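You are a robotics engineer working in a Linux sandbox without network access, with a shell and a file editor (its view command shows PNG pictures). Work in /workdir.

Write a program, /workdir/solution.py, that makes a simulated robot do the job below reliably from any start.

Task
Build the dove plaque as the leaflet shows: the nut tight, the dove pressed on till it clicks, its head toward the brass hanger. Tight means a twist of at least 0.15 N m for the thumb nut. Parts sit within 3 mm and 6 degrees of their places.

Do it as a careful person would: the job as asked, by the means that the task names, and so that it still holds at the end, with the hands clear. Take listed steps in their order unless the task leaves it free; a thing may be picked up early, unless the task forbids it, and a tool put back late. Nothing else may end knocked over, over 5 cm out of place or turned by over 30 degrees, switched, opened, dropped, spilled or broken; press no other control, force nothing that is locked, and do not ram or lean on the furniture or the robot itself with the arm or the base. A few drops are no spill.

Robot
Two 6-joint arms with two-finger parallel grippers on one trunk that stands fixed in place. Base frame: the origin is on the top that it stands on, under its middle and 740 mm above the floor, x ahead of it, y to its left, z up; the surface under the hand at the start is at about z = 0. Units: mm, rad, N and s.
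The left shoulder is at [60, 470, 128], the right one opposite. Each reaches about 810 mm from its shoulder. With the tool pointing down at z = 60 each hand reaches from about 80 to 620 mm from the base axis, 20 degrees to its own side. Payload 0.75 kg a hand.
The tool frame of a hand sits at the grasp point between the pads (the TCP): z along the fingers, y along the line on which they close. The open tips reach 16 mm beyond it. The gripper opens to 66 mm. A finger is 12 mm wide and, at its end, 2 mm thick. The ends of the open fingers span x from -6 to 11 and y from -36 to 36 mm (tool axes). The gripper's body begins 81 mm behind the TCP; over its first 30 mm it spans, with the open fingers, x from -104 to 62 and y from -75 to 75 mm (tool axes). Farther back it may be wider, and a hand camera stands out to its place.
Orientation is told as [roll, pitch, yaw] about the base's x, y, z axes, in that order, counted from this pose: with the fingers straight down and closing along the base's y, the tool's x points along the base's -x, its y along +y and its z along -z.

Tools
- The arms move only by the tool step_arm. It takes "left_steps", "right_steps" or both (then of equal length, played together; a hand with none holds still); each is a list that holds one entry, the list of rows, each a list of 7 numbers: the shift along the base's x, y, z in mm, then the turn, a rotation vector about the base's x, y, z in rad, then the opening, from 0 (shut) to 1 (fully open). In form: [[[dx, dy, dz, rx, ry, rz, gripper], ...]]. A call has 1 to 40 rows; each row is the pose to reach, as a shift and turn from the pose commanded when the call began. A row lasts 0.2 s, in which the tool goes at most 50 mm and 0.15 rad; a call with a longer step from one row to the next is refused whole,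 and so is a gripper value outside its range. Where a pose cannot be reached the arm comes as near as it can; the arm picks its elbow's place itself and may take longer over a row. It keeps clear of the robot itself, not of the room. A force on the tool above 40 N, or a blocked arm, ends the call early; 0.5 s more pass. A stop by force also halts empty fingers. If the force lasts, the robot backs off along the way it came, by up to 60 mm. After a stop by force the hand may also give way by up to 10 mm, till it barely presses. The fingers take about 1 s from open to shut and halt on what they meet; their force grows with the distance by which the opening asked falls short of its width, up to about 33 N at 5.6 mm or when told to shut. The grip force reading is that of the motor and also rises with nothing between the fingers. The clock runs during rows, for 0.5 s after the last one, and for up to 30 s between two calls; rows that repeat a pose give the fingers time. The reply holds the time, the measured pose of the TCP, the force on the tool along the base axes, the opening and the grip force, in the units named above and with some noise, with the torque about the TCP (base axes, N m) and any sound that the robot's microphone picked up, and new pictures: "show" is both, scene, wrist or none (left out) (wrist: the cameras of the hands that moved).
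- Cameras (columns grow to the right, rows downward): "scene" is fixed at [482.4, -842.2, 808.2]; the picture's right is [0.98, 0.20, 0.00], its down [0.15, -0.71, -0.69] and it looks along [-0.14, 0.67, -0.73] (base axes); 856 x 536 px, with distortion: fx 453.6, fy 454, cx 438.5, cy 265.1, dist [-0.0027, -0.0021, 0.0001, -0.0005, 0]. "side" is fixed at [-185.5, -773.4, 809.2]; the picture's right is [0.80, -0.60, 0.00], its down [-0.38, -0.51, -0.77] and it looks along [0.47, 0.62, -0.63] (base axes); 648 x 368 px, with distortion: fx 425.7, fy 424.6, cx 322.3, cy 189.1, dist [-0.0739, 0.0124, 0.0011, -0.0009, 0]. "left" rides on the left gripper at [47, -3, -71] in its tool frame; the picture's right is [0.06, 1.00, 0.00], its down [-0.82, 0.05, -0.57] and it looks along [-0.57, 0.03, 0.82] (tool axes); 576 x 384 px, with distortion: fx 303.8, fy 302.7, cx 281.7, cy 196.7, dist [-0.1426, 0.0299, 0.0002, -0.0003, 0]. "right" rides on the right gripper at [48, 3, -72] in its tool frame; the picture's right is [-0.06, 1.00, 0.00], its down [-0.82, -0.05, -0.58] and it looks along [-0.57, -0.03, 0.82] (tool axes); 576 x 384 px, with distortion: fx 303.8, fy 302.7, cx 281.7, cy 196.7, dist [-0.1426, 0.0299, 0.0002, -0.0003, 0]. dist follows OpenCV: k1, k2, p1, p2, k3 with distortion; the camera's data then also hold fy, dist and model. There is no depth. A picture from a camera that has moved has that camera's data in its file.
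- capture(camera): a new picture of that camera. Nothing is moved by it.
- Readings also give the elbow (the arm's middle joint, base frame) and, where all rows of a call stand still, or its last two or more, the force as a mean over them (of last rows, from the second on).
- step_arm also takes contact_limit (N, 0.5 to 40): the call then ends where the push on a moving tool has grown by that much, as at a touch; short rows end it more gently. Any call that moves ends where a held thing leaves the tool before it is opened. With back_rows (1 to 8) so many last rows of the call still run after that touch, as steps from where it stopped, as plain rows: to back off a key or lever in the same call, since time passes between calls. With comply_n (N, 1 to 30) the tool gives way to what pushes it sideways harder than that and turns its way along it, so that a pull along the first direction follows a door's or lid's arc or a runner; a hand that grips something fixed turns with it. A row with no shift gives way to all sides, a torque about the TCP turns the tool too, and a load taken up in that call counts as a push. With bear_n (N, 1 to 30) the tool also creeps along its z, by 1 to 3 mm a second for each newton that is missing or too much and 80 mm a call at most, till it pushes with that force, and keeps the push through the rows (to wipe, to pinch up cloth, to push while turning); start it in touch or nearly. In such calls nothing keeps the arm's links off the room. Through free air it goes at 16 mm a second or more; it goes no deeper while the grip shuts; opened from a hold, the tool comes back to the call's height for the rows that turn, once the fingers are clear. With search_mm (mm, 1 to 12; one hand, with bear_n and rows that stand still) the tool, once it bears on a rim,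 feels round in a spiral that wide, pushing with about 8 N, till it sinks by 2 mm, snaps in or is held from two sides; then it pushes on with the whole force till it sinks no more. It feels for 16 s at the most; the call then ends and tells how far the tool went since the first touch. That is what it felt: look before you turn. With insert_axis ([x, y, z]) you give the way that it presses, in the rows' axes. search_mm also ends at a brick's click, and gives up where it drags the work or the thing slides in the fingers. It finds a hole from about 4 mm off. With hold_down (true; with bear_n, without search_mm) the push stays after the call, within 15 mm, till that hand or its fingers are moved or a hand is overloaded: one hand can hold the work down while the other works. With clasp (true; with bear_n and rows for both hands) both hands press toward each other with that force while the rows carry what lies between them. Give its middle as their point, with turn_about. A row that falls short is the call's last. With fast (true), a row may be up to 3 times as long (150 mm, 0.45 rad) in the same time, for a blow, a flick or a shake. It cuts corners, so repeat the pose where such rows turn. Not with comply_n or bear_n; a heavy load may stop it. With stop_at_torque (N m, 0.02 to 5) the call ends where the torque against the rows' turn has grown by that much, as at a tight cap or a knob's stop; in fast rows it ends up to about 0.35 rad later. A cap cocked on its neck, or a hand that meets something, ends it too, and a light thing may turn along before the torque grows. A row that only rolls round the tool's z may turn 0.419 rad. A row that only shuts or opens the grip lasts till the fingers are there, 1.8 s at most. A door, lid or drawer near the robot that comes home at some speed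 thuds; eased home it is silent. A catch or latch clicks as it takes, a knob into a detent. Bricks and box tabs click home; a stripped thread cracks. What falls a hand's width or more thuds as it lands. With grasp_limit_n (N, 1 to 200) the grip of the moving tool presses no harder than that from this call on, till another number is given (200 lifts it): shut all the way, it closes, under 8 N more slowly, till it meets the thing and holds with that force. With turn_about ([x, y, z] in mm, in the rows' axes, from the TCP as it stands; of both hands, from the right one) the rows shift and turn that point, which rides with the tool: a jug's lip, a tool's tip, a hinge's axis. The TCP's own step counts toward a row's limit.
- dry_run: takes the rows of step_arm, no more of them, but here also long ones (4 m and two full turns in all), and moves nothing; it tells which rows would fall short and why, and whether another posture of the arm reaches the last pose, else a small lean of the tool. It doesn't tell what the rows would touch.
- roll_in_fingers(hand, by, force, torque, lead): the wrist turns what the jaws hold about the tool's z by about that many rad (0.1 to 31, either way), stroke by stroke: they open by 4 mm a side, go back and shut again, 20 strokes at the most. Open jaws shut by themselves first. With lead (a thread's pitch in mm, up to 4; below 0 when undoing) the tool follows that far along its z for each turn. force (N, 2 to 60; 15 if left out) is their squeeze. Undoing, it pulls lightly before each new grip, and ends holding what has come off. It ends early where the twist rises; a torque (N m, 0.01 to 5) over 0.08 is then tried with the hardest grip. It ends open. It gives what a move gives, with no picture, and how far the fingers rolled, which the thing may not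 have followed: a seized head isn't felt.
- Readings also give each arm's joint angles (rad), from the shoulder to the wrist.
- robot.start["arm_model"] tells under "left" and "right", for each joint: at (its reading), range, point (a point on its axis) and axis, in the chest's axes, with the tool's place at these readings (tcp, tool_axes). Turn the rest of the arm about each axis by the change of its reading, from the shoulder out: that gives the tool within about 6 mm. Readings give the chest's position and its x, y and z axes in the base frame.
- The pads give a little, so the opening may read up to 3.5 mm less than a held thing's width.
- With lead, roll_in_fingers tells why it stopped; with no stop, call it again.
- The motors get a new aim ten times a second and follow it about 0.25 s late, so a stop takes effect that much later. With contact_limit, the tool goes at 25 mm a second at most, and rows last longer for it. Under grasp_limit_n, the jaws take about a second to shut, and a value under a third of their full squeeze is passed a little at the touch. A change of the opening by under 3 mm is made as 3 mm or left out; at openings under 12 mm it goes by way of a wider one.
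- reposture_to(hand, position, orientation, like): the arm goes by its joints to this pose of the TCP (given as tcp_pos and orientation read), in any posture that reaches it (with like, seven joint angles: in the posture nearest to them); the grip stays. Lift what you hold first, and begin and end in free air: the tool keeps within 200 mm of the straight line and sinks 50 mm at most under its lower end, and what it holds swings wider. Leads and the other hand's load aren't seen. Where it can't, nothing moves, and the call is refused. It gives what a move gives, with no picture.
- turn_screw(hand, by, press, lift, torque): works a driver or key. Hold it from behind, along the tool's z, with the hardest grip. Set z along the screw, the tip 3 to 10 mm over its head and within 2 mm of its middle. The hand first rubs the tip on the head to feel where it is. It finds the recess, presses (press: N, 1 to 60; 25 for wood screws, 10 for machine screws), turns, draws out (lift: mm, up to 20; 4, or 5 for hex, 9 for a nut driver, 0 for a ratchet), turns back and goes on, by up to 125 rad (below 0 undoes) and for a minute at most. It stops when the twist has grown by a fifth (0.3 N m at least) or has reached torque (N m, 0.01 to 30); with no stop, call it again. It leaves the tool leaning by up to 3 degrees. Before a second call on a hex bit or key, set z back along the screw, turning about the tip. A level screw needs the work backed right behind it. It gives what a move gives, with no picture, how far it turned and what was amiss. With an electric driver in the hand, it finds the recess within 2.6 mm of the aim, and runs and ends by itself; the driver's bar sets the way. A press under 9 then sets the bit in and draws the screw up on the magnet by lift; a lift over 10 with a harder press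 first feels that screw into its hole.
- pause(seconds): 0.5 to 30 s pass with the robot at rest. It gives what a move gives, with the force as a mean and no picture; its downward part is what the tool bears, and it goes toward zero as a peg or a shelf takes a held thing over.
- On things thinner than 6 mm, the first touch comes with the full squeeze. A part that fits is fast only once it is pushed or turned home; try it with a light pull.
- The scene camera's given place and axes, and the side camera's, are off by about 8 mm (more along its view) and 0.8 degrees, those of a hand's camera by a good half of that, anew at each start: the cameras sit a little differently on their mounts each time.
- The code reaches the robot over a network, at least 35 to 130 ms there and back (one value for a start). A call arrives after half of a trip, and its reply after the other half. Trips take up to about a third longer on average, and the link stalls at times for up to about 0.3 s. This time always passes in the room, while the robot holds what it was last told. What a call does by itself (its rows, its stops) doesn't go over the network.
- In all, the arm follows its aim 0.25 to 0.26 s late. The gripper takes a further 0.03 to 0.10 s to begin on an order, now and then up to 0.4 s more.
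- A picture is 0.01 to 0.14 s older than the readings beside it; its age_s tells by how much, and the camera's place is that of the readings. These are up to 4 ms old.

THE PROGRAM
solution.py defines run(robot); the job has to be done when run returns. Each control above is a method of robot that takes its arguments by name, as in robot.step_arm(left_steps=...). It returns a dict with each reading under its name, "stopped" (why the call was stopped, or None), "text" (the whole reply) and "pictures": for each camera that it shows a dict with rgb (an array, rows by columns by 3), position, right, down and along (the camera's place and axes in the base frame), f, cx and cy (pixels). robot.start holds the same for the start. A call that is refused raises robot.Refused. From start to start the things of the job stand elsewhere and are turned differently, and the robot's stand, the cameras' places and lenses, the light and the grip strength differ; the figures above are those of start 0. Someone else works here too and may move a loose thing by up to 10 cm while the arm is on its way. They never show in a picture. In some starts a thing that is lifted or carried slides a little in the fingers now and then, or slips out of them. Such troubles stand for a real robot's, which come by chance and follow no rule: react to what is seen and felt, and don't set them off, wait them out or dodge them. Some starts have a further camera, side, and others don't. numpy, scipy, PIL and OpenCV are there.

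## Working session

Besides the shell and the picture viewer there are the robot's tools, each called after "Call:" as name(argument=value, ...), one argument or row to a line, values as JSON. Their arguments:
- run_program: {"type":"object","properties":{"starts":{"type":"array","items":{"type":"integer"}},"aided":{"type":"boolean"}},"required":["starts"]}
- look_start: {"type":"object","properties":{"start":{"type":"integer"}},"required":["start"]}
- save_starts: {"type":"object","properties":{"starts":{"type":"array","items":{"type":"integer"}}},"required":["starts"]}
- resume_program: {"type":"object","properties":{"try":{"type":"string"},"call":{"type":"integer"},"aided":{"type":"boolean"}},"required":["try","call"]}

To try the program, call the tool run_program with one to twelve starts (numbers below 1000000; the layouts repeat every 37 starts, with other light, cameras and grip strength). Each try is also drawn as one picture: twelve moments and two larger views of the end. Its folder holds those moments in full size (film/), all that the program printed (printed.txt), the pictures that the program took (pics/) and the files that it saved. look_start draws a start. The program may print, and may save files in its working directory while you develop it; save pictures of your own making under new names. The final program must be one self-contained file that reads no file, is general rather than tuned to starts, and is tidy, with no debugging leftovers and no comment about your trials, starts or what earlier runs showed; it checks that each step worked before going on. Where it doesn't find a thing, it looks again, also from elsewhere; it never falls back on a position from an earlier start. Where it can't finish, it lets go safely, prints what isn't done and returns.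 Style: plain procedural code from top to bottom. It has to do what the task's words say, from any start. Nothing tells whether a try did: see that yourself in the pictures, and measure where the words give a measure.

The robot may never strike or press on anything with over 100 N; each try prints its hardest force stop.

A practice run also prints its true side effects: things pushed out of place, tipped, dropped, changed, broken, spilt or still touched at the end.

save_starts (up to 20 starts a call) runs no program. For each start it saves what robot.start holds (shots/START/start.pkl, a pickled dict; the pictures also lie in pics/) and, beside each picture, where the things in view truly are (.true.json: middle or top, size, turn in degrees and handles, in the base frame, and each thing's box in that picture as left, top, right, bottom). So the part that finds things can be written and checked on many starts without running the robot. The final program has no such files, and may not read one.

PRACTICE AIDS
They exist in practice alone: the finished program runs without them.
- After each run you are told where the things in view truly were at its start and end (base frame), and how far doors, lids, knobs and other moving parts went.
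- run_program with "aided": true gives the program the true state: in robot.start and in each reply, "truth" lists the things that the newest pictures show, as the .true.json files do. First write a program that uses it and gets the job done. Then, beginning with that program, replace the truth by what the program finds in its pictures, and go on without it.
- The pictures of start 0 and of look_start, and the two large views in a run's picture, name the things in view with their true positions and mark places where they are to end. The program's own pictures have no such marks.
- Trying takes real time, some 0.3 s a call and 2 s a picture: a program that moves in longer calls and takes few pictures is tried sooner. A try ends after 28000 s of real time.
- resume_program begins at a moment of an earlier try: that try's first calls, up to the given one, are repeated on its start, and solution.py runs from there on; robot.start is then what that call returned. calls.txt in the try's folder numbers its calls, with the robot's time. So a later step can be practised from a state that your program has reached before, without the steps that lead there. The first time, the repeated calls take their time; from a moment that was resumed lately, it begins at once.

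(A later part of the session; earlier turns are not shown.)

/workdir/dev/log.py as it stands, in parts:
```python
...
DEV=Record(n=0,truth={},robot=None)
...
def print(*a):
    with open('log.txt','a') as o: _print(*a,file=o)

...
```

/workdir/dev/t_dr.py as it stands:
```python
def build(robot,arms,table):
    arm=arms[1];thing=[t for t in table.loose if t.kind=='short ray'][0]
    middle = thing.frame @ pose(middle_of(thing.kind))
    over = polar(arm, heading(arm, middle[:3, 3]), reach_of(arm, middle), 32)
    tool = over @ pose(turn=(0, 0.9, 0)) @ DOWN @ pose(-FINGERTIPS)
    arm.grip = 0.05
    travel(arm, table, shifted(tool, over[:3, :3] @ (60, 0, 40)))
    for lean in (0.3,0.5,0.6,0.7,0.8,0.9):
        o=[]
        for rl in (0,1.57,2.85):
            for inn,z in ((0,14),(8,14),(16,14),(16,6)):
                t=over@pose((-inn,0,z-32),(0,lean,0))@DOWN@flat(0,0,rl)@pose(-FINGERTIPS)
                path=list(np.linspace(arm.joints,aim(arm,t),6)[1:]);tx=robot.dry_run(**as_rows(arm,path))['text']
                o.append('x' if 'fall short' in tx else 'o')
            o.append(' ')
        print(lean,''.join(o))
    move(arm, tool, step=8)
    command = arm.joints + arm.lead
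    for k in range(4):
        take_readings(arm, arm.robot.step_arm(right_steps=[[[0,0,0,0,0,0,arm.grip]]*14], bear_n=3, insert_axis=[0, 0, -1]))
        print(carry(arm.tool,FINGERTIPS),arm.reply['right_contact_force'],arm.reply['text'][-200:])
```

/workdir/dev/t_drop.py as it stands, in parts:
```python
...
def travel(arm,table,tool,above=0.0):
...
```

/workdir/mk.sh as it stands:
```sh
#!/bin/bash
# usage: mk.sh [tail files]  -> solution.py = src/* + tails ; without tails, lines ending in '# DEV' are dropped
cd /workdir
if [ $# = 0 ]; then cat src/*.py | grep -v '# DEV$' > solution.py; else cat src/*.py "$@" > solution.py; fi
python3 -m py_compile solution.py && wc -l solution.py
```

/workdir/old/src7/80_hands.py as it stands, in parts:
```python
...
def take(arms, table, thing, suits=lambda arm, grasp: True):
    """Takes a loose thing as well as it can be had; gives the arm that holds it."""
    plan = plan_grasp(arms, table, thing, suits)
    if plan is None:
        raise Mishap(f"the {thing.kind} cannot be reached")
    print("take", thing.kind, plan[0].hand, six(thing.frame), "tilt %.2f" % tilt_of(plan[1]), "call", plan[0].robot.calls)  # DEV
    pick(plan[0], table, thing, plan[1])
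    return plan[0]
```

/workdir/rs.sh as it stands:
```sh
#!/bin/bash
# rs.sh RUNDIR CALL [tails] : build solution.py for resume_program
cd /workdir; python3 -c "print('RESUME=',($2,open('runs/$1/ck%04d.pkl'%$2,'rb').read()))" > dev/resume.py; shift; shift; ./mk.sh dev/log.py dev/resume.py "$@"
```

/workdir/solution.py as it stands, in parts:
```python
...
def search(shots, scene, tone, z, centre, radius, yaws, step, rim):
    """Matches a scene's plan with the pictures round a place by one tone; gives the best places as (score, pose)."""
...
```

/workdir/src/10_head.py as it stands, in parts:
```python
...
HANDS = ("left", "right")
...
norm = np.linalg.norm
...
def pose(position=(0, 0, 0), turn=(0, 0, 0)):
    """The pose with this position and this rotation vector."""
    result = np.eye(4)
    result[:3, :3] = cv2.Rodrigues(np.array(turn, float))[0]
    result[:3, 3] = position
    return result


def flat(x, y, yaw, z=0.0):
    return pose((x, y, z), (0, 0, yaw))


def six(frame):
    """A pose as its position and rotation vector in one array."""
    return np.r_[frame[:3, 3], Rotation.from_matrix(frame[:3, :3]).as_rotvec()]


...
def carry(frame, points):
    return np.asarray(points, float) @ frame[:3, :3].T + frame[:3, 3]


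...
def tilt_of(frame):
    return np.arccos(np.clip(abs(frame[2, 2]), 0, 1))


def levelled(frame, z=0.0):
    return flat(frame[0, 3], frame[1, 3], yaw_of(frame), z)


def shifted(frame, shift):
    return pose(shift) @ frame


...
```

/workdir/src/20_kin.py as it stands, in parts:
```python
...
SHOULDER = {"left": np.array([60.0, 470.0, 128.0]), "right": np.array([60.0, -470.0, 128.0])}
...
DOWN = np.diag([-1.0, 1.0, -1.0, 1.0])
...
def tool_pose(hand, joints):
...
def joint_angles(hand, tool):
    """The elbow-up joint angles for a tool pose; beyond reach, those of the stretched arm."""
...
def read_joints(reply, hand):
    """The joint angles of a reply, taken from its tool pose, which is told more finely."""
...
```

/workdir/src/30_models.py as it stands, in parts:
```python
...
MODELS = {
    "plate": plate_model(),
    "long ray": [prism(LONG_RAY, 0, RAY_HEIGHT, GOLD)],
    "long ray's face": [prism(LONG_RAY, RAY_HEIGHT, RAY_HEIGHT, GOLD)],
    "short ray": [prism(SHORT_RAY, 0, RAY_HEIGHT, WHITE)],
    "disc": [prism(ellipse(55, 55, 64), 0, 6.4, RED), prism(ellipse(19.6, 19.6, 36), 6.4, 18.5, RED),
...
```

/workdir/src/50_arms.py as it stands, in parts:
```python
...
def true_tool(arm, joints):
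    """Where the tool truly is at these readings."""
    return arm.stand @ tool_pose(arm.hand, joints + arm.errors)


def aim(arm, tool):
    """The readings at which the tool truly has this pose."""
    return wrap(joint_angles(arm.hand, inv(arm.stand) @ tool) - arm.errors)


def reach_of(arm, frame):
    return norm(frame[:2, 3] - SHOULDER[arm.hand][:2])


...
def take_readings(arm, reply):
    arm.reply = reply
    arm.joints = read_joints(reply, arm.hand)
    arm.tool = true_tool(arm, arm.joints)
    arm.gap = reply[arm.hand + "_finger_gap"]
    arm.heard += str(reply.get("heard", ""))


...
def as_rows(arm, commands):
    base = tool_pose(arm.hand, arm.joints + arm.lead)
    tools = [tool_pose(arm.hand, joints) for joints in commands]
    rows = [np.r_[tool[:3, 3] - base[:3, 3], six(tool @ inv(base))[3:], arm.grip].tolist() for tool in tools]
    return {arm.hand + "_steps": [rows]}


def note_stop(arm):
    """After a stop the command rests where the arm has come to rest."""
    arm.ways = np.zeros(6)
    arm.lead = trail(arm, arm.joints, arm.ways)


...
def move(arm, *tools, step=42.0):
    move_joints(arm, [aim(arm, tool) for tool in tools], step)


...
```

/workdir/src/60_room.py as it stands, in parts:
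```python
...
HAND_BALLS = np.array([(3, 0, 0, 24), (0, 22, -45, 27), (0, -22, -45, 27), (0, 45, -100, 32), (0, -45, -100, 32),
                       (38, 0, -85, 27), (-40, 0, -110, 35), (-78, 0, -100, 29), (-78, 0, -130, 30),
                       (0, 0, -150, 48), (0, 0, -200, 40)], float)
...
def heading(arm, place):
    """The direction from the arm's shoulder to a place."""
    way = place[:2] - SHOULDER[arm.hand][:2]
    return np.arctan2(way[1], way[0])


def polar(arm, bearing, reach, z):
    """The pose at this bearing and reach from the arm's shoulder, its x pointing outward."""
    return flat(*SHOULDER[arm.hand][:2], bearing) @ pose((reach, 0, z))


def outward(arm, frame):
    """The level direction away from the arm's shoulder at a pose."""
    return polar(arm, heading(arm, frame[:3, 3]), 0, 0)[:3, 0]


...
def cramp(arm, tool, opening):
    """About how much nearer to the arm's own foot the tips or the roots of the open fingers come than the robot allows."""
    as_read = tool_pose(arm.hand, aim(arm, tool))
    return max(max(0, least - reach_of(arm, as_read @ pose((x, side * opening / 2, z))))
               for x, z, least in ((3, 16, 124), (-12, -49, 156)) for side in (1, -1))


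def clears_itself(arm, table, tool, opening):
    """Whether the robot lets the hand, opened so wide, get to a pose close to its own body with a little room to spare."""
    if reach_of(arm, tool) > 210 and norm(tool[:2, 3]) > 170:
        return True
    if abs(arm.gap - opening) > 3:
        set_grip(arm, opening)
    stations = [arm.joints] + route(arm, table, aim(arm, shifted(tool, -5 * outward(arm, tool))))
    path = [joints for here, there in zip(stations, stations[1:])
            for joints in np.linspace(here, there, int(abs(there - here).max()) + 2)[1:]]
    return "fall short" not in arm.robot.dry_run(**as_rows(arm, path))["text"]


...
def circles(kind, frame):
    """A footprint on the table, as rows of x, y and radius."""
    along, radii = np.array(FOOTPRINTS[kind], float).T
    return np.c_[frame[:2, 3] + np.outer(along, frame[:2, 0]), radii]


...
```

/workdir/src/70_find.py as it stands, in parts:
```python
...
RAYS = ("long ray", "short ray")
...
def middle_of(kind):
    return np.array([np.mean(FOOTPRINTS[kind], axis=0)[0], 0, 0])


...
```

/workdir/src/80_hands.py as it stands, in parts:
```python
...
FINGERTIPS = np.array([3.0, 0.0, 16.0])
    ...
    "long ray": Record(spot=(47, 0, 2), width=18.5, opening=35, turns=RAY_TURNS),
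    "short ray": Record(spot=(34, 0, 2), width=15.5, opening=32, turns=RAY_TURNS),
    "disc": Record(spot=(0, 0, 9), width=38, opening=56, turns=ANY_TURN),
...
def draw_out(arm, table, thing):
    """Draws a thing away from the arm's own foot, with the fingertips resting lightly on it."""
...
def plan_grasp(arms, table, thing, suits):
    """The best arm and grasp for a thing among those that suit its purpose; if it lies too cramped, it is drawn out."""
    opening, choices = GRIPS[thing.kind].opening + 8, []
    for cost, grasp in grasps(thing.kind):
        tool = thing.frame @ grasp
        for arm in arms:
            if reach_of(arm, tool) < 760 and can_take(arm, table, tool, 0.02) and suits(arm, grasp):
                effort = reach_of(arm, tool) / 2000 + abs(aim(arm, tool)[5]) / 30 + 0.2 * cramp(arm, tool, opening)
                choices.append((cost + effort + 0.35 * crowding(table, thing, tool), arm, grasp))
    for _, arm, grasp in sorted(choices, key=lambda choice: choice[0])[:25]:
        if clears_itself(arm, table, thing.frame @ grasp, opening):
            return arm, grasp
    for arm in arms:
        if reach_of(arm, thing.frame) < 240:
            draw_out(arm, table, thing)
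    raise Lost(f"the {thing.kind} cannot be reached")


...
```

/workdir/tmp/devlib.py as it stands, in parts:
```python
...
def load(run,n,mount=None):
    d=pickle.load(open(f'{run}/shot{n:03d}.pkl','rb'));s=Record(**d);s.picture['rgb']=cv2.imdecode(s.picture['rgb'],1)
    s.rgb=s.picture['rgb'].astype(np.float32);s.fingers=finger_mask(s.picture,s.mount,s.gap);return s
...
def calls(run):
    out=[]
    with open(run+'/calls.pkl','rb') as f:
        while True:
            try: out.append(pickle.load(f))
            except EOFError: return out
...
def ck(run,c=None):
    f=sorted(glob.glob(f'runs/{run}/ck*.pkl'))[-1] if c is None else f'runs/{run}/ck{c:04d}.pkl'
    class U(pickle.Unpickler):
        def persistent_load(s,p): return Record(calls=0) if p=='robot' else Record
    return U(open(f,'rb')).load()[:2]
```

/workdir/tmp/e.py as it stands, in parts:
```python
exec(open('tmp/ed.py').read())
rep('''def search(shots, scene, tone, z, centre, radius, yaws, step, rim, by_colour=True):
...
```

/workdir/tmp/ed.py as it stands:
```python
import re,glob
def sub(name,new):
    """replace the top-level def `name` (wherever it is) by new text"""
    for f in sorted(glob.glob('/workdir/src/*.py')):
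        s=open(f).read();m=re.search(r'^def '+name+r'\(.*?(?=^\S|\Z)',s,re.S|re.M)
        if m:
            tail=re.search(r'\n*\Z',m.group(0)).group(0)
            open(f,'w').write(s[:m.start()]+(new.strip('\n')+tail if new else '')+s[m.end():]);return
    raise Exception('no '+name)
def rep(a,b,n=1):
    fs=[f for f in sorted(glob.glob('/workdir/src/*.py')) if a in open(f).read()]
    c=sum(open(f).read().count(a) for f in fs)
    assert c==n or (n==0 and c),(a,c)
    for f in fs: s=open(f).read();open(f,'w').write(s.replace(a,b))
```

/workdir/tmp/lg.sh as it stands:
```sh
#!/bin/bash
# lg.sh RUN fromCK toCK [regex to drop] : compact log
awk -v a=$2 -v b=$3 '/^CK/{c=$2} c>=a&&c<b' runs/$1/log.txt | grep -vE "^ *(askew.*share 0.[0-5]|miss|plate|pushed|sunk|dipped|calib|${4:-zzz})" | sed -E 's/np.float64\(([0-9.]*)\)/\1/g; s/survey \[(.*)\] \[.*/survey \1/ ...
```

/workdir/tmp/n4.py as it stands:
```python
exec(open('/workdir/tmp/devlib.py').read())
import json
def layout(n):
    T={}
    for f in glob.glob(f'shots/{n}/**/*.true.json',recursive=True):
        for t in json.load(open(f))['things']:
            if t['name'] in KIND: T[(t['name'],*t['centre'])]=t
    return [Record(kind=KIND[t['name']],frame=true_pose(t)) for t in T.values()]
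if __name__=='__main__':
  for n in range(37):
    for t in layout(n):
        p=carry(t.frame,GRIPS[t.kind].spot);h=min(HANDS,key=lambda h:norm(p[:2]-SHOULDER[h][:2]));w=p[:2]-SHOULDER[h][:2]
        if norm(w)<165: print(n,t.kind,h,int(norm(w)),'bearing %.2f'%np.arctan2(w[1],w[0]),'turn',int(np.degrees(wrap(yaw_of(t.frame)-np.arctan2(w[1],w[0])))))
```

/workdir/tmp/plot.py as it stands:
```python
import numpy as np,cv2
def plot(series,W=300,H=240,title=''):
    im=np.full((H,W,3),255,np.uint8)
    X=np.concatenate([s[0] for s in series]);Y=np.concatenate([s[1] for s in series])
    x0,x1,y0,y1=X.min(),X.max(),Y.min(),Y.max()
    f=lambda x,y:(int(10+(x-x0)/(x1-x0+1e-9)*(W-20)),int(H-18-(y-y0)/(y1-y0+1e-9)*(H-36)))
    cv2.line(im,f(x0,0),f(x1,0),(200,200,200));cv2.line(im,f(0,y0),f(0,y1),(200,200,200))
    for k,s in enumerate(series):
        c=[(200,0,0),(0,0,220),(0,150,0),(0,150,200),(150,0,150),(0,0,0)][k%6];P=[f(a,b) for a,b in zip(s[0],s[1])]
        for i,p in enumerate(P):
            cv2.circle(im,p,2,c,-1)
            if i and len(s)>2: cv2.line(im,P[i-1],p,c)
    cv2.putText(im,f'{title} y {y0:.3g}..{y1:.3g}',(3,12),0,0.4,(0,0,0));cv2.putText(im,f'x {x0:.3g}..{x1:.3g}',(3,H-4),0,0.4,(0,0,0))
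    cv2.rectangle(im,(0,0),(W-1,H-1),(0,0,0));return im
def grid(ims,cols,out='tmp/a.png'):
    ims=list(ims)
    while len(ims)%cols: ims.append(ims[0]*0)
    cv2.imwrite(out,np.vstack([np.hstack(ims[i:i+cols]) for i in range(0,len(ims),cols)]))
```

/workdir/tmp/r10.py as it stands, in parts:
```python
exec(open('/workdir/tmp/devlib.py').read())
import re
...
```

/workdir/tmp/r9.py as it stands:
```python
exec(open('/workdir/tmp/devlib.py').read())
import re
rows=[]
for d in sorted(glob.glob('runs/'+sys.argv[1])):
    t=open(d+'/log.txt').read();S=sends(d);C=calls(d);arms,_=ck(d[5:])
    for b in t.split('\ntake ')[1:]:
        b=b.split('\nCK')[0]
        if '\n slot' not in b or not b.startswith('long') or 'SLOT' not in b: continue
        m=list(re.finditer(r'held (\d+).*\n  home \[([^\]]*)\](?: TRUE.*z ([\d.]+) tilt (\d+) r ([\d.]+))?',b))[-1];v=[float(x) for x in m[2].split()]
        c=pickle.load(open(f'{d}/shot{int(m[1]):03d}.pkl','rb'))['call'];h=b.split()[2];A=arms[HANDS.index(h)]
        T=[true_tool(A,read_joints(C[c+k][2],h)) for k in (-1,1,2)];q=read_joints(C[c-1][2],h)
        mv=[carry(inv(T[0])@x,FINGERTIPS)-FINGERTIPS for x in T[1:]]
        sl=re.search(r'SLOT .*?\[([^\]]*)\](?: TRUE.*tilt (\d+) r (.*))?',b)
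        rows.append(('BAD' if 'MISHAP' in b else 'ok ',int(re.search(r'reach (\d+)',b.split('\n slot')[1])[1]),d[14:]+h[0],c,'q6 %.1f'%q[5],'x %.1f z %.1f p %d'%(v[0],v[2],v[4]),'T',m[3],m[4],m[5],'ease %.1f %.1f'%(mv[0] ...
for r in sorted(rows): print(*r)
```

```bash
cd /workdir && python3 tmp/r9.py '045*' | grep BAD;  python3 tmp/r9.py '045*' | grep -c ok
```

```text
BAD 422 117l 218 q6 2.6 x -0.6 z -0.3 p -2 T 15.0 0 87.0 ease -0.5 -0.0 open -0.8 -0.0 -> 88.4
BAD 426 114l 171 q6 2.5 x -0.7 z 0.0 p 0 T 15.0 0 87.4 ease -0.0 0.3 open 0.1 0.4 -> 88.8
BAD 428 111l 225 q6 2.5 x -0.7 z -0.4 p -5 T 15.0 0 87.2 ease 0.1 0.0 open -0.0 -0.0 -> 88.8
BAD 429 34l 161 q6 2.4 x -0.4 z -0.5 p 4 T 15.0 1 87.5 ease -0.5 -0.0 open -0.6 0.1 -> 88.9
BAD 435 138l 122 q6 2.5 x -0.5 z -0.8 p 3 T 15.0 2 87.8 ease -0.7 -0.1 open -0.7 -0.1 -> 89.2
BAD 463 138r 434 q6 1.8 x -0.9 z 1.2 p 6 T 15.0 0 87.1 ease 0.3 -0.0 open 0.3 -0.0 -> 89.2
BAD 469 116r 379 q6 1.9 x -0.8 z 1.7 p 15 T 15.0 0 87.5 ease 0.1 0.0 open 0.1 0.0 -> 88.9
BAD 500 35l 240 q6 -1.4 x -0.7 z 1.1 p 12 T 15.0 1 87.1 ease -0.1 2.0 open 0.4 2.2 -> 89.3
BAD 507 114l 318 q6 1.4 x -0.4 z -0.1 p 7 T 15.0 1 87.1 ease -0.3 0.3 open -0.3 0.3 -> 89.6
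BAD 510 111l 343 q6 1.3 x -0.9 z 0.3 p 0 T 15.0 1 87.1 ease 0.0 2.3 open 0.1 2.4 -> 89.0
BAD 563 114l 438 q6 -0.4 x 0.0 z 0.2 p 8 T 15.0 0 87.7 ease -0.1 2.2 open -0.4 2.2 -> 89.1
BAD 564 34l 413 q6 -0.5 x -0.6 z 0.1 p 1 T 15.0 0 87.7 ease 0.1 0.7 open -0.1 0.7 -> 89.3
BAD 567 111l 559 q6 0.3 x -0.6 z 0.8 p 14 T 15.0 1 86.8 ease -1.4 3.4 open -1.9 1.7 -> 89.9
BAD 567 115l 215 q6 0.5 x -0.7 z -0.1 p -5 T 15.0 0 86.8 ease 0.1 3.3 open -1.0 3.1 -> 89.7
BAD 568 112l 287 q6 -0.5 x -0.3 z 0.3 p 13 T 15.0 1 87.8 ease -0.1 0.8 open -0.1 0.8 -> 89.2
BAD 569 113l 375 q6 -0.5 x -0.8 z 0.6 p 3 T 15.0 0 87.1 ease -0.0 -0.0 open -0.9 -0.1 -> 88.6
BAD 570 102l 235 q6 -0.4 x -1.1 z 0.9 p 5 T 15.0 0 87.4 ease 0.0 0.1 open -0.2 -1.2 -> 89.4
BAD 570 115l 131 q6 0.4 x -0.5 z -0.1 p 4 T 15.0 1 87.2 ease 0.1 0.0 open -0.4 2.1 -> 88.3
BAD 570 117l 140 q6 0.5 x -0.8 z -1.1 p -5 T 15.0 2 87.6 ease -0.7 0.0 open -0.3 -0.8 -> 89.5
BAD 571 34l 325 q6 -0.5 x -0.6 z 0.5 p 7 T 15.0 0 88.4 ease -0.7 0.1 open -0.7 0.1 -> 89.8
BAD 575 116l 322 q6 -0.4 x -0.6 z 0.9 p 11 T 15.0 1 87.5 ease -1.0 1.7 open -0.9 1.7 -> 89.6
BAD 581 138l 374 q6 -0.4 x -0.5 z -0.5 p 0 T 15.0 1 87.3 ease 0.0 -0.0 open -0.1 -1.5 -> 89.2
75
```

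```bash
cd /workdir && python3 - <<'E'
exec(open('/workdir/tmp/devlib.py').read())
for run,rng in (('045_start138',range(675,679)),('045_start114',range(726,730))):
    C=calls('runs/'+run);arms,table=ck(run,648 if '138' in run else 699);A=arms[1]
    print(A.errors*1e3,[six(t.frame) for t in table.loose if t.kind=='short ray'])
    for i in rng:
        T=true_tool(A,read_joints(C[i][2],'right'));print(i,carry(T,FINGERTIPS),'tilt %.2f'%tilt_of(T),'body',(carry(T,HAND_BALLS[:,:3])[:,2]-HAND_BALLS[:,3])[1:].min().round(1))
        if i>=rng[-2]: print(C[i][2]['text'][-520:].replace('\n',' | '))
E
grep -n -A14 "^def draw_out" old/src8/80_hands.py; ls -d runs/*start27 runs/*start64 runs/*start101
```

```text
[ 16.69  -7.66  -5.64 -40.42 -25.46   6.09] [array([   2.48, -340.66,   -2.09,    0.05,   -0.02,   -0.19])]
675 [  26.12 -288.45   71.58] tilt 0.90 body 51.4
676 [  35.31 -345.13   29.75] tilt 0.90 body 8.8
677 [  34.38 -343.39   15.78] tilt 0.88 body -2.2
8, 518.0, 423.0] | right_tcp_pos: [28.9, -335.7, 27.6] | right_orientation: [0.032, 0.92, 1.738] | right_contact_force: [0.2, 4.2, 9.5] | right_mean force: [-0.05, 5.1, 5.47] | right_moment: [-0.19, -0.07, 0.09] | right_finger_gap: 4.0 | right_gripper_force: 0.1 | right_joint angles: [1.745, 0.265, 0.0, 2.313, 0.037, 1.485, 0.0] | right_elbow: [36.0, -335.9, 402.0] | right joints allow a turn about the tool's z of: [2.967, -2.967] | chest position: [-0.0, 0.1, 128.0] | chest axes: [[1.0, 0.0, 0.0], [0.0, 1.0, -0.0001], [0.0, 0.0001, 1.0]]
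678 [  20.81 -280.48   11.89] tilt 0.89 body -6.3
213, -0.049, 1.407, -0.019] | left_elbow: [-5.8, 518.0, 423.0] | right_tcp_pos: [16.4, -272.5, 23.2] | right_orientation: [0.03, 0.922, 1.737] | right_contact_force: [1.8, -15.7, 7.6] | right_moment: [1.14, 0.1, -0.1] | right_finger_gap: 4.0 | right_gripper_force: 0.1 | right_joint angles: [1.749, 0.414, 0.0, 2.059, 0.04, 1.592, 0.007] | right_elbow: [29.2, -298.1, 379.0] | right joints allow a turn about the tool's z of: [2.967, -2.967] | chest position: [-0.0, 0.1, 128.0] | chest axes: [[1.0, 0.0, 0.0], [0.0, 1.0, 0.0], [0.0, 0.0, 1.0]]
[ 19.05  -2.46  -0.94 -24.97  19.21  16.93] [array([ 178.91, -382.35,    0.2 ,   -0.  ,   -0.  ,   -1.63])]
726 [ 232.09 -394.17   69.06] tilt 0.90 body 48.6
727 [ 178.72 -417.27   29.24] tilt 0.91 body 7.9
728 [ 179.94 -416.7    15.76] tilt 0.88 body -2.3
.0, 515.2, 423.0] | right_tcp_pos: [194.0, -409.1, 21.4] | right_orientation: [0.044, 0.866, 0.433] | right_contact_force: [1.0, 0.3, 9.4] | right_mean force: [2.88, 0.7, 4.26] | right_moment: [-0.06, 0.1, 0.02] | right_finger_gap: 3.0 | right_gripper_force: 0.0 | right_joint angles: [0.4, 0.264, 0.0, 2.3, 0.019, 1.445, -0.024] | right_elbow: [185.1, -417.0, 401.9] | right joints allow a turn about the tool's z of: [2.967, -2.967] | chest position: [-0.1, 0.2, 128.1] | chest axes: [[1.0, 0.0, 0.0], [0.0, 1.0, -0.0001], [0.0, 0.0001, 1.0]]
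729 [ 239.32 -388.88   11.64] tilt 0.88 body -6.4
 -0.03] | left_elbow: [-9.0, 515.2, 423.0] | right_tcp_pos: [253.9, -382.4, 17.2] | right_orientation: [0.04, 0.866, 0.426] | right_contact_force: [-10.7, -5.2, 7.2] | right_moment: [0.3, -1.0, -0.01] | right_finger_gap: 3.0 | right_gripper_force: 0.2 | right_joint angles: [0.403, 0.414, 0.0, 2.044, 0.023, 1.552, -0.016] | right_elbow: [221.0, -400.9, 379.1] | right joints allow a turn about the tool's z of: [2.967, -2.967] | chest position: [-0.1, 0.2, 128.1] | chest axes: [[1.0, 0.0, 0.0001], [0.0, 1.0, -0.0001], [-0.0001, 0.0001, 1.0]]
43:def draw_out(arm, table, thing):
44-    """Draws a thing away from the arm's own foot, with the fingertips resting lightly on it."""
45-    middle = thing.frame @ pose(middle_of(thing.kind))
46-    over = polar(arm, heading(arm, middle[:3, 3]), reach_of(arm, middle), max(part.top for part in MODELS[thing.kind]) + 20)
47-    tool = over @ pose(turn=(0, 0.9, 0)) @ DOWN @ pose(-FINGERTIPS)
48-    arm.grip = 0.05
49-    travel(arm, table, shifted(tool, over[:3, :3] @ (60, 0, 40)))
50-    move(arm, tool, step=8)
51-    command = arm.joints + arm.lead
52-    path = [command] * 14 + [line(arm, command, out * over[:3, 0])[-1] for out in range(3, 70, 3)]
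53-    take_readings(arm, arm.robot.step_arm(**as_rows(arm, path), bear_n=3, insert_axis=[0, 0, -1]))
54-    note_stop(arm)
55-
56-
57-def plan_grasp(arms, table, thing, suits):
runs/004_start27
runs/005_start27
runs/006_start27
runs/007_start27
runs/008_start27
runs/009_start101
runs/009_start27
runs/009_start64
runs/010_start27
runs/011_start27
runs/012_start27
runs/013_start27
runs/034_start27
runs/035_start27
runs/036_start27
runs/037_start27
```

```bash
cd /workdir && python3 - <<'E'
exec(open('tmp/ed.py').read())
sub('draw_out','''def draw_out(arm, table, thing):
    """Draws a thing away from the arm's own foot, with the fingertips resting lightly on it.

    A ray is drawn by its outer end and partly lengthwise, so that it does not roll over.
    """
    middle = levelled(thing.frame @ pose(middle_of(thing.kind)))
    along = middle[:3, 0] * np.copysign(thing.kind in RAYS, middle[:3, 0] @ outward(arm, middle))
    spot, top = shifted(middle, 22 * along), max(part.top for part in MODELS[thing.kind])
    over = polar(arm, heading(arm, spot[:3, 3]), reach_of(arm, spot) - 9, top + 20)
    tool = over @ pose(turn=(0, 0.9, 0)) @ DOWN @ pose(-FINGERTIPS)
    tool = shifted(tool, cramp(arm, tool, 0) * over[:3, 0])
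    way = (over[:3, 0] + along) / norm(over[:3, 0] + along)
    arm.grip = 0.05
    travel(arm, table, shifted(tool, over[:3, :3] @ (60, 0, 40)))
    move(arm, tool, step=8)
    for distances in ([0] * 40, [0] * 12 + list(range(3, 80, 3))):
        rows = [np.r_[distance * way, 0, 0, 0, arm.grip].tolist() for distance in distances]
        take_readings(arm, arm.robot.step_arm(**{arm.hand + "_steps": [rows]}, bear_n=3, insert_axis=[0, 0, -1]))
    note_stop(arm)
''')
E
cat dev/t_one.py; ./rs.sh 045_start138 648 dev/t_one.py
```

```text
def finish(robot,arms,table):
    try: next_step(arms,table)
    except Mishap as e: print('MISHAP',e)
    withdraw(robot,arms,table)
2162 solution.py
```

Call:
resume_program(
  try="045_start138",
  call=648,
  aided=true,
)

```text
start 138: the program ran to its end; ended at 1313 s after 31 calls; force stops 0; side effects: none; picture: runs/046_start138/film.png
truly, at the start (base frame, mm): back plate middle [236.0, -13.0, 31.0], turned -102.0 degrees; long ray middle [48.0, 105.0, 6.0], turned -145.0 degrees; long ray middle [80.0, 329.0, 6.0], turned -26.0 degrees; long ray middle [235.0, 318.0, 6.0], turned 1.0 degrees; long ray middle [369.0, 138.0, 6.0], turned -150.0 degrees; long ray middle [401.0, 325.0, 6.0], turned -36.0 degrees; long ray middle [281.0, 254.0, 6.0], turned 177.0 degrees; short ray middle [340.0, -177.0, 6.0], turned -18.0 degrees; short ray middle [-44.0, -158.0, 6.0], turned -52.0 degrees; short ray middle [325.0, -451.0, 6.0], turned 83.0 degrees; short ray middle [252.0, -186.0, 6.0], turned 105.0 degrees; short ray middle [33.0, -346.0, 6.0], turned -11.0 degrees; short ray middle [472.0, -285.0, 6.0], turned 2.0 degrees; clamp disc middle [209.0, -371.0, 9.0], turned 97.0 degrees; thumb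 nut middle [160.0, -248.0, 6.0], turned -113.0 degrees; wooden dove middle [446.0, 464.0, 9.0], turned 23.0 degrees
truly, at the end (base frame, mm): back plate middle [230.0, -14.0, 31.0], turned -103.0 degrees; long ray middle [145.0, 52.0, 15.0], turned 136.0 degrees; long ray middle [189.0, -94.0, 15.0], turned -103.0 degrees; long ray middle [273.0, -68.0, 15.0], turned -42.0 degrees; long ray middle [125.0, -33.0, 15.0], turned -163.0 degrees; long ray middle [292.0, 17.0, 15.0], turned 17.0 degrees; long ray middle [229.0, 76.0, 15.0], turned 76.0 degrees; short ray middle [278.0, -24.0, 15.0], turned -12.0 degrees; short ray middle [159.0, -60.0, 15.0], turned -134.0 degrees; short ray middle [188.0, 60.0, 15.0], turned 107.0 degrees; short ray middle [139.0, 8.0, 15.0], turned 167.0 degrees; short ray middle [33.0, -346.0, 6.0], turned -11.0 degrees; short ray middle [229.0, -77.0, 15.0], turned -73.0 degrees; clamp disc middle [209.0, -371.0, 9.0], turned 97.0 degrees; thumb nut middle [160.0, -248.0, 6.0], turned -113.0 degrees; wooden dove middle [446.0, 464.0, 9.0], turned 23.0 degrees
```

```bash
cd /workdir && cat > tmp/do.py <<'E'
exec(open('/workdir/tmp/devlib.py').read())
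run=sys.argv[1];C=calls('runs/'+run);arms,table=ck('045_start138',648);A=arms[1]
for i,(n,kw,r) in enumerate(C):
    if n=='step_arm' and 'right_steps' in kw:
        q=read_joints(r,'right');T=true_tool(A,q);R=tool_pose('right',q);print(i,len(kw['right_steps'][0]),carry(T,(-1.3,0,16)),'tilt %.2f'%tilt_of(T),'read reach %.1f'%reach_of(A,R@pose(FINGERTIPS)),r['right_contact_force'],r['stopped'],r['text'].split('clock')[0][:330].replace('\n',' | ') if 'bear_n' in kw else '')
E
python3 tmp/do.py 046_start138; cat runs/046_start138/log.txt
```

```text
1 1 [281.52 -24.15  95.53] tilt 0.01 read reach 487.2 [0.9, 1.8, -5.3] None 
27 23 [  -3.84 -289.22   67.71] tilt 0.90 read reach 183.6 [2.0, -2.7, 4.4] None 
28 12 [  14.52 -342.03   26.22] tilt 0.90 read reach 127.3 [-3.5, 11.0, -4.5] None 
29 40 [  13.51 -340.45   12.54] tilt 0.88 read reach 128.9 [-1.2, 3.4, 7.5] None 
30 38 [ -43.48 -293.74    7.64] tilt 0.88 read reach 196.6 [8.0, -13.2, 6.9] None 
31 18 [ 233.43 -353.27  154.74] tilt 0.01 read reach 198.8 [8.3, 5.6, 5.5] None 
MISHAP the short ray cannot be reached
```

```bash
cd /workdir && tmp/lg.sh 045_start114 600 800 'SLOT|plate|miss|sunk|held|pushed|seen|home|dipped|fingers|slot' | cut -c1-150 | head -50; ls runs/037_start27/log.txt && grep -A4 "cannot be reached" runs/03[4-7]_start27/log.txt | cut -c1-190 | head -30
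```

```text
CK 605 9 t 1198
take short right [370 -369 0.15 -0. -0. 1.45] [0. 0. 0. 0. 0. 0.] call 605
 see short 134 1.00 n 98 [-0.81 0.17 0.57 -0.01 -0.58 1.62]
 down [1.24 -0.21 0.66] reach 343 4.8
 gap 15 [0.86 -0.73 -0.61]
MISHAP the short cannot be put in as it is held call 625
CK 625 9 t 1248
 aside short [137 -153 0. -0. -0. -2.48]
CK 639 9 t 1288
take short right [137 -155 0. -0. -0. -2.48] [0. 0. 0. 0. 0. 0.] call 639
 see short 142 1.00 n 97 [-0.57 -0.47 0.39 0. -0.33 3.]
 down [-0.4 1. 0.7] reach 296 4.0
 gap 15 [-0.77 -0.11 -0.48]
CK 672 10 t 1364
take short right [241 -328 0.37 -0. -0. -0.25] [0. 0. 0. 0. 0. 0.] call 672
 see short 148 1.00 n 101 [-0.48 -0.36 0.65 0.02 -0.74 -0.53]
 down [-0.3 0.39 0.07] reach 254 4.6
 gap 14 [-0.69 0.68 -0.23]
CK 699 11 t 1408
MISHAP the short cannot be reached call 729
CK 729 11 t 1436
survey nut.94 disc.94 dove.86 shor.81] [518 54 0. 0. 0. 0.21
CK 757 11 t 1470
CK 766 11 t 1496
take short right [178 -381 0.2 -0. -0. -1.62] [38 1.88 -0.95 -0.77 -0.23 3.] call 774
 see short 172 1.00 n 88 [0.51 0.22 0.06 -0.06 0.17 -0.33]
 SHORT 777 arm can: row 2 (row 2: the arm would meet the robot's body; short by 25 mm and 0.0 rad)
 down [-2.13 -3.83 -0.16] reach 150 3.9
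 gap 10 [-2.22 -4.02 -0.45]
 aside short [236 -360 0. 0. 0. -0.36]
 SHORT 783 e arm can: row 2 (row 2: the arm would meet the robot's body; short by 9.0 mm and 0.0 rad)
 SHORT 784 arm can: row 3 (row 3: the arm would meet the robot's body; short by 5.0 mm and 0.017 rad)
 SHORT 785 arm can: row 2 (row 2: the arm would meet the robot's body; short by 3.0 mm and 0.017 rad)
CK 789 11 t 1537
take short right [235 -360 0. 0. 0. -0.36] [0. 0. 0. 0. 0. 0.] call 789
 see short 173 0.99 n 102 [-1.29 -5.3 0.78 -0.05 -1.01 99]
 down [-2.32 -0.67 -0.07] reach 229 3.3
 gap 14 [-2.52 -0.48 -0.17]
runs/037_start27/log.txt
runs/034_start27/log.txt:MISHAP the short ray cannot be reached call 538
runs/034_start27/log.txt-CK 538 0 t 192.2
runs/034_start27/log.txt:MISHAP the short ray cannot be reached call 927
runs/034_start27/log.txt-CK 927 0 t 192.2
runs/034_start27/log.txt:MISHAP the short ray cannot be reached call 1316
runs/034_start27/log.txt-CK 1316 0 t 192.2
runs/034_start27/log.txt:MISHAP the short ray cannot be reached call 1705
runs/034_start27/log.txt-CK 1705 0 t 192.2
runs/034_start27/log.txt:MISHAP the short ray cannot be reached call 2094
runs/034_start27/log.txt-CK 2094 0 t 192.2
runs/034_start27/log.txt:MISHAP the short ray cannot be reached call 2483
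runs/034_start27/log.txt-CK 2483 0 t 192.2
runs/034_start27/log.txt:MISHAP the short ray cannot be reached call 2872
runs/034_start27/log.txt-CK 2872 0 t 192.2
runs/034_start27/log.txt:MISHAP the short ray cannot be reached call 3261
runs/034_start27/log.txt-CK 3261 0 t 192.2
runs/034_start27/log.txt:MISHAP the short ray cannot be reached call 3650
runs/034_start27/log.txt-CK 3650 0 t 192.2
runs/034_start27/log.txt:MISHAP the short ray cannot be reached call 4039
runs/034_start27/log.txt-CK 4039 0 t 192.2
runs/034_start27/log.txt:MISHAP the short ray cannot be reached call 4428
runs/034_start27/log.txt:Stopped, because the short ray cannot be reached. Not done: 6 x long ray to be put on; 6 x short ray to be put on; 1 x disc to be put on; 1 x nut to be put on; 1 x d
--
runs/035_start27/log.txt:MISHAP the short ray cannot be reached call 172
runs/035_start27/log.txt-CK 172 0 t 187.3
runs/035_start27/log.txt-  plate 41 share 0.99 n 1281 [ 9.19 -0.02 -0.74 -2.18  1.75  0.74]
runs/035_start27/log.txt-survey [('long', 0.96), ('long', 0.95), ('long', 0.95), ('long', 0.94), ('long', 0.94), ('long', 0.93), ('disc', 0.98), ('nut', 0.94), ('shor', 0.94), ('dove', 0.92)
runs/035_start27/log.txt-CK 200 0 t 226.4
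runs/035_start27/log.txt:MISHAP the short ray cannot be reached call 281
runs/035_start27/log.txt-CK 281 0 t 233.0
```

```bash
cd /workdir && python3 - <<'E'
exec(open('/workdir/tmp/devlib.py').read())
import json
for s in range(37):
    T={}
    for f in glob.glob(f'shots/{s}/pics/*.true.json'):
        j=json.load(open(f));j=j if isinstance(j,list) else j.get('things',j)
        for t in j: T[(t['name'],tuple(t['centre']))]=t
    for t in T.values():
        for h in HANDS:
            d=np.array(t['centre'][:2])-SHOULDER[h][:2]
            if norm(d)<(165 if 'ray' in t['name'] or 'nut' in t['name'] else 185):
                a=np.radians(t['yaw']);u=np.array([np.cos(a),np.sin(a)]);L=37.5 if 'short' in t['name'] else 53.5
                print(s,t['name'],h,'reach %.0f bearing %.0f'%(norm(d),np.degrees(np.arctan2(d[1],d[0]))),'dovetail %.0f round %.0f'%(norm(d-L*u),norm(d+L*u)) if 'ray' in t['name'] else '')
E
ls runs | grep -E "start(3|40|77|27|64|101|138|114)$" | tr '\n' ' '; grep -A3 "cannot be reached" runs/03[67]_start27/log.txt | cut -c1-150 | head; cat tmp/pg.py | head -20
```

```text
2 wooden dove left reach 171 bearing -92 
3 short ray right reach 131 bearing 22 dovetail 151 round 119
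3 wooden dove left reach 172 bearing -76 
8 short ray right reach 150 bearing 37 dovetail 125 round 179
9 long ray left reach 147 bearing -85 dovetail 172 round 140
10 short ray right reach 147 bearing 55 dovetail 114 round 182
12 thumb nut right reach 135 bearing -35 
13 thumb nut right reach 147 bearing 83 
17 short ray right reach 149 bearing 7 dovetail 144 round 163
20 long ray left reach 165 bearing -75 dovetail 188 round 157
20 thumb nut right reach 125 bearing -1 
21 short ray right reach 138 bearing 44 dovetail 113 round 168
23 short ray right reach 138 bearing 49 dovetail 162 round 121
24 clamp disc right reach 166 bearing -14 
25 thumb nut right reach 133 bearing 43 
27 long ray left reach 142 bearing -82 dovetail 121 round 178
27 short ray right reach 127 bearing 102 dovetail 146 round 117
27 clamp disc right reach 179 bearing 34 
29 short ray right reach 155 bearing 13 dovetail 119 round 191
30 short ray right reach 152 bearing 49 dovetail 183 round 125
004_start27 005_start27 006_start27 007_start27 008_start27 009_start101 009_start27 009_start64 010_start27 011_start27 012_start27 013_start27 014_start40 025_start3 026_start3 027_start3 028_start3 031_start3 032_start3 033_start3 034_start27 034_start3 035_start27 035_start3 036_start27 037_start27 043_start138 044_start138 045_start114 045_start138 046_start138 runs/036_start27/log.txt:MISHAP the short ray cannot be reached call 149
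runs/036_start27/log.txt-CK 149 0 t 216.3
runs/036_start27/log.txt-  plate 41 share 0.99 n 1277 [13.69  0.55 -0.88 -2.64 -0.17 -0.14]
runs/036_start27/log.txt-survey [('long', 0.96), ('long', 0.95), ('long', 0.95), ('long', 0.94), ('long', 0.94), ('long', 0.93), ('disc', 0.97), ('nut
--
runs/037_start27/log.txt:MISHAP the short ray cannot be reached
exec(open('/workdir/tmp/n4.py').read().split("if __name__")[0])
seen=set()
clears_itself=lambda *a:True
for run in sorted(glob.glob('runs/'+sys.argv[1]))[::-1]:
    n=int(run.split('start')[1])%37
    if n in seen: continue
    try: arms,t=ck(run[5:],sorted(int(f[-8:-4]) for f in glob.glob(run+'/ck*.pkl'))[1]);assert not t.fitted;shots=[load(run,k) for k in range(2,16)]
    except Exception: continue
    seen.add(n)
    for s in shots: a=arms[HANDS.index(s.hand)];s.camera=true_tool(a,s.joints)@a.mount
    map_table(shots,t);t.loose=[x for x in layout(n) if x.kind!='plate'];o=[]
    for x in layout(n):
        try:
            a,g=plan_grasp(arms,t,x,lambda a,g:True);d=six(inv(upright_grasp(x.kind)@pose(FINGERTIPS))@g@pose(FINGERTIPS))
            if tilt_of(g)>.2 or (x.kind in RAYS and norm(d)>.2): o.append(f"{x.kind[:5]} r{reach_of(a,x.frame@g):.0f} lf{leaflet_gap(t,(x.frame@g)[None,:3,3])[0]:.0f} tilt{tilt_of(g):.1f} al{d[0]:.0f} tn{d[5]:.1f} cr{cramp(a,x.frame@g,GRIPS[x.kind].opening+8):.0f}")
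        except Lost as e: o.append(str(e).upper())
    print(n,'; '.join(o))
```

```bash
cd /workdir && python3 - <<'E'
exec(open('tmp/ed.py').read())
sub('draw_out','''def sweep_out(arm, table, thing):
    """Sweeps a ray away from the arm's own foot.

    The shut fingers go round the foot as closely as the robot lets them, in behind the ray's outer end, then outward.
    """
    end = max(circles(thing.kind, thing.frame), key=lambda circle: norm(circle[:2] - SHOULDER[arm.hand][:2]))
    last = heading(arm, carry(thing.frame, middle_of(thing.kind)))
    side = np.copysign(1, heading(arm, end) - last)
    first = heading(arm, end) + 0.2 * side

    def tool(bearing, reach, z):
        return polar(arm, bearing, reach, z) @ flat(0, 0, 0.7 * side) @ pose(turn=(0, 0.7, 0)) @ DOWN @ pose(-FINGERTIPS)

    def stroke(reach):
        return [tool(first, reach, 25)] + [tool(bearing, reach, 6) for bearing in np.linspace(first, last, 6)]

    arm.grip = 0.05
    travel(arm, table, tool(first, 180, 50))
    for reach in range(116, 150, 2):
        if is_allowed(arm, [aim(arm, station) for station in stroke(reach - 2)]):
            print("  sweep", reach)  # DEV
            move(arm, *stroke(reach), tool(last, reach + 25, 6), tool(last, reach + 50, 6), step=5)
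            return
''')
rep('''    for arm in arms:
        if reach_of(arm, thing.frame) < 240:
            draw_out(arm, table, thing)''','''    for arm in arms:
        if thing.kind in RAYS and reach_of(arm, thing.frame) < 240:
            sweep_out(arm, table, thing)''')
rep("if it lies too cramped, it is drawn out.","a ray that lies too cramped is swept out.")
rep('''    path = [joints for here, there in zip(stations, stations[1:])
            for joints in np.linspace(here, there, int(abs(there - here).max()) + 2)[1:]]
    return "fall short" not in arm.robot.dry_run(**as_rows(arm, path))["text"]
''','''    return is_allowed(arm, [joints for here, there in zip(stations, stations[1:])
                            for joints in np.linspace(here, there, int(abs(there - here).max()) + 2)[1:]])
''')
rep('''def clears_itself(''','''def is_allowed(arm, commands):
    return "fall short" not in arm.robot.dry_run(**as_rows(arm, commands))["text"]


def clears_itself(''')
E
./rs.sh 045_start138 648 dev/t_one.py
```

```text
2169 solution.py
```

Call:
resume_program(
  try="045_start138",
  call=648,
  aided=true,
)

```text
start 138: the program ran to its end; ended at 1297 s after 45 calls; force stops 0; side effects: none; picture: runs/047_start138/film.png
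truly, at the start (base frame, mm): back plate middle [236.0, -13.0, 31.0], turned -102.0 degrees; long ray middle [48.0, 105.0, 6.0], turned -145.0 degrees; long ray middle [80.0, 329.0, 6.0], turned -26.0 degrees; long ray middle [235.0, 318.0, 6.0], turned 1.0 degrees; long ray middle [369.0, 138.0, 6.0], turned -150.0 degrees; long ray middle [401.0, 325.0, 6.0], turned -36.0 degrees; long ray middle [281.0, 254.0, 6.0], turned 177.0 degrees; short ray middle [340.0, -177.0, 6.0], turned -18.0 degrees; short ray middle [-44.0, -158.0, 6.0], turned -52.0 degrees; short ray middle [325.0, -451.0, 6.0], turned 83.0 degrees; short ray middle [252.0, -186.0, 6.0], turned 105.0 degrees; short ray middle [33.0, -346.0, 6.0], turned -11.0 degrees; short ray middle [472.0, -285.0, 6.0], turned 2.0 degrees; clamp disc middle [209.0, -371.0, 9.0], turned 97.0 degrees; thumb nut middle [160.0, -248.0, 6.0], turned -113.0 degrees; wooden dove middle [446.0, 464.0, 9.0], turned 23.0 degrees
truly, at the end (base frame, mm): back plate middle [230.0, -14.0, 31.0], turned -103.0 degrees; long ray middle [145.0, 52.0, 15.0], turned 136.0 degrees; long ray middle [189.0, -94.0, 15.0], turned -103.0 degrees; long ray middle [273.0, -68.0, 15.0], turned -42.0 degrees; long ray middle [125.0, -33.0, 15.0], turned -163.0 degrees; long ray middle [292.0, 17.0, 15.0], turned 17.0 degrees; long ray middle [229.0, 76.0, 15.0], turned 76.0 degrees; short ray middle [278.0, -24.0, 15.0], turned -12.0 degrees; short ray middle [159.0, -60.0, 15.0], turned -134.0 degrees; short ray middle [188.0, 60.0, 15.0], turned 107.0 degrees; short ray middle [139.0, 8.0, 15.0], turned 167.0 degrees; short ray middle [33.0, -346.0, 6.0], turned -11.0 degrees; short ray middle [229.0, -77.0, 15.0], turned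 -73.0 degrees; clamp disc middle [209.0, -371.0, 9.0], turned 97.0 degrees; thumb nut middle [160.0, -248.0, 6.0], turned -113.0 degrees; wooden dove middle [446.0, 464.0, 9.0], turned 23.0 degrees
```

```bash
cd /workdir && python3 tmp/do.py 047_start138; cat runs/047_start138/log.txt; python3 - <<'E'
exec(open('/workdir/tmp/devlib.py').read())
C=calls('runs/047_start138')
for i in (28,34,40,44): print(i,C[i][0],C[i][2]['text'][:600].replace("the arm would meet the robot's body; short by",'body'))
E
```

```text
1 1 [281.63 -24.25  95.53] tilt 0.01 read reach 487.1 [0.6, 1.0, -5.4] None 
27 31 [ -45.61 -317.91   47.89] tilt 0.70 read reach 171.7 [-2.6, 2.4, 6.6] None 
45 22 [ 236.98 -349.75  156.35] tilt 0.01 read reach 203.7 [7.9, 6.8, 5.3] None 
MISHAP the short ray cannot be reached
28 dry_run right hand would fall short: row 1, 2, 3, 4, 5, 6, 7 (row 1: body 34.0 mm and 0.0 rad; no clear posture reaches the last pose from here)
34 dry_run right hand would fall short: row 1, 2, 3, 4, 5, 6, 7 (row 1: body 23.0 mm and 0.0 rad; another posture of the arm reaches the last pose)
40 dry_run right hand would fall short: row 1, 2, 3 (row 1: body 12.0 mm and 0.0 rad; another posture of the arm reaches the last pose)
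44 dry_run right hand would fall short: row 2 (row 2: body 21.0 mm and 0.0 rad; another posture of the arm reaches the last pose)
```

```bash
cd /workdir && cat > dev/t_probe.py <<'E'

import re
def finish(robot,arms,table):
    arm=arms[1];arm.grip=0.05
    for b in (0.0,0.4,1.2,1.75,2.05,2.25):
        travel(arm,table,polar(arm,b,230,70)@pose(turn=(0,0.5,0))@DOWN)
        for roll_ in (0,1.57):
          for lean in (0.5,0.7,0.9,1.05):
            o=[]
            for d in (-1.2,-0.8,-0.4,0,0.4,0.8,1.2):
                t=lambda r,z:joint_angles('right',polar(arm,b,r,z)@flat(0,0,d)@pose(turn=(0,lean,0))@DOWN@flat(0,0,roll_)@pose(-FINGERTIPS))
                R=[230,200]+list(range(176,100,-2))
                x=robot.dry_run(**as_rows(arm,[t(230,60),t(200,6)]+[t(r,6) for r in R[2:]]))['text']
                m=re.search(r'fall short: row (\d+)',x);o.append(('%d'%R[int(m[1])-1]+('' if "robot's body" in x else 'j')) if m else '-')
            print(b,roll_,lean,*o)
E
./rs.sh 045_start138 648 dev/t_probe.py
```

```text
2179 solution.py
```

Call:
resume_program(
  try="045_start138",
  call=648,
  aided=true,
)

```text
start 138: the program ran to its end; ended at 1318 s after 342 calls; force stops 0; side effects: none; picture: runs/048_start138/film.png
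truly, at the start (base frame, mm): back plate middle [236.0, -13.0, 31.0], turned -102.0 degrees; long ray middle [48.0, 105.0, 6.0], turned -145.0 degrees; long ray middle [80.0, 329.0, 6.0], turned -26.0 degrees; long ray middle [235.0, 318.0, 6.0], turned 1.0 degrees; long ray middle [369.0, 138.0, 6.0], turned -150.0 degrees; long ray middle [401.0, 325.0, 6.0], turned -36.0 degrees; long ray middle [281.0, 254.0, 6.0], turned 177.0 degrees; short ray middle [340.0, -177.0, 6.0], turned -18.0 degrees; short ray middle [-44.0, -158.0, 6.0], turned -52.0 degrees; short ray middle [325.0, -451.0, 6.0], turned 83.0 degrees; short ray middle [252.0, -186.0, 6.0], turned 105.0 degrees; short ray middle [33.0, -346.0, 6.0], turned -11.0 degrees; short ray middle [472.0, -285.0, 6.0], turned 2.0 degrees; clamp disc middle [209.0, -371.0, 9.0], turned 97.0 degrees; thumb nut middle [160.0, -248.0, 6.0], turned -113.0 degrees; wooden dove middle [446.0, 464.0, 9.0], turned 23.0 degrees
truly, at the end (base frame, mm): back plate middle [230.0, -14.0, 31.0], turned -103.0 degrees; long ray middle [145.0, 52.0, 15.0], turned 136.0 degrees; long ray middle [189.0, -94.0, 15.0], turned -103.0 degrees; long ray middle [273.0, -68.0, 15.0], turned -42.0 degrees; long ray middle [125.0, -33.0, 15.0], turned -163.0 degrees; long ray middle [292.0, 17.0, 15.0], turned 17.0 degrees; long ray middle [229.0, 76.0, 15.0], turned 76.0 degrees; short ray middle [278.0, -24.0, 15.0], turned -12.0 degrees; short ray middle [159.0, -60.0, 15.0], turned -134.0 degrees; short ray middle [188.0, 60.0, 15.0], turned 107.0 degrees; short ray middle [139.0, 8.0, 15.0], turned 167.0 degrees; short ray middle [33.0, -346.0, 6.0], turned -11.0 degrees; short ray middle [229.0, -77.0, 15.0], turned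 -73.0 degrees; clamp disc middle [209.0, -371.0, 9.0], turned 97.0 degrees; thumb nut middle [160.0, -248.0, 6.0], turned -113.0 degrees; wooden dove middle [446.0, 464.0, 9.0], turned 23.0 degrees
```

```bash
cd /workdir && cat runs/048_start138/log.txt | paste - - - - | sed 's/\t[0-9.]* [0-9.]* / | /g'
```

```text
0.0 0 0.5 150 122 110 104 108 120 136 | 0.7 142 112 106 - 104 112 142 | 0.9 120 108 - - - 106 124 | 1.05 118 104 - - - 104 116
0.0 1.57 0.5 132 124 116 108 110 118 132 | 0.7 128 116 108 102 104 110 122 | 0.9 122 110 102 - - 106 116 | 1.05 118 108 - - - 102 112
0.4 0 0.5 146 120 112 110 116 126 136 | 0.7 140 112 106 104 110 118 130 | 0.9 126 106 - - 104 112 124 | 1.05 114 - - - - 108 120
0.4 1.57 0.5 134 124 116 114 118 126 134 | 0.7 126 118 110 110 114 118 126 | 0.9 120 110 104 102 108 114 120 | 1.05 116 104 - - 102 110 118
1.2 0 0.5 136 120 110 102 102 112 148 | 0.7 142 110 104 - - 104 138 | 0.9 122 108 - - - - 120 | 1.05 116 102 - - - - 110
1.2 1.57 0.5 132 124 114 106 102 112 128 | 0.7 126 116 106 - - 102 116 | 0.9 122 110 102 - - - 110 | 1.05 118 106 - - - - 104
1.75 0 0.5 130 116 110 108 114 122 148 | 0.7 134 110 102 102 108 114 130 | 0.9 120 102 - - - 110 122 | 1.05 110 - - - - 104 120
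1.75 1.57 0.5 130 120 114 112 116 124 130 | 0.7 122 114 108 106 110 114 124 | 0.9 116 108 - - 104 110 116 | 1.05 112 102 - - - 106 114
2.05 0 0.5 144 122 114 108 112 136 166 | 0.7 124 114 108 102 106 136 168 | 0.9 118 108 - - - 132 168 | 1.05 116 102 - - - 130 168
2.05 1.57 0.5 136 126 118 112 116 122 136 | 0.7 128 118 112 106 110 114 144 | 0.9 120 112 106 - 102 112 148 | 1.05 118 108 - - - 110 150
2.25 0 0.5 150 122 114 112 148 174 200 | 0.7 130 114 106 - 136 170 200 | 0.9 120 110 - - 126 166 200 | 1.05 116 104 - - 120 160 200
2.25 1.57 0.5 134 126 118 110 122 154 176 | 0.7 128 118 110 104 114 152 176 | 0.9 122 112 104 - 104 146 176 | 1.05 118 108 - - - 142 176
```

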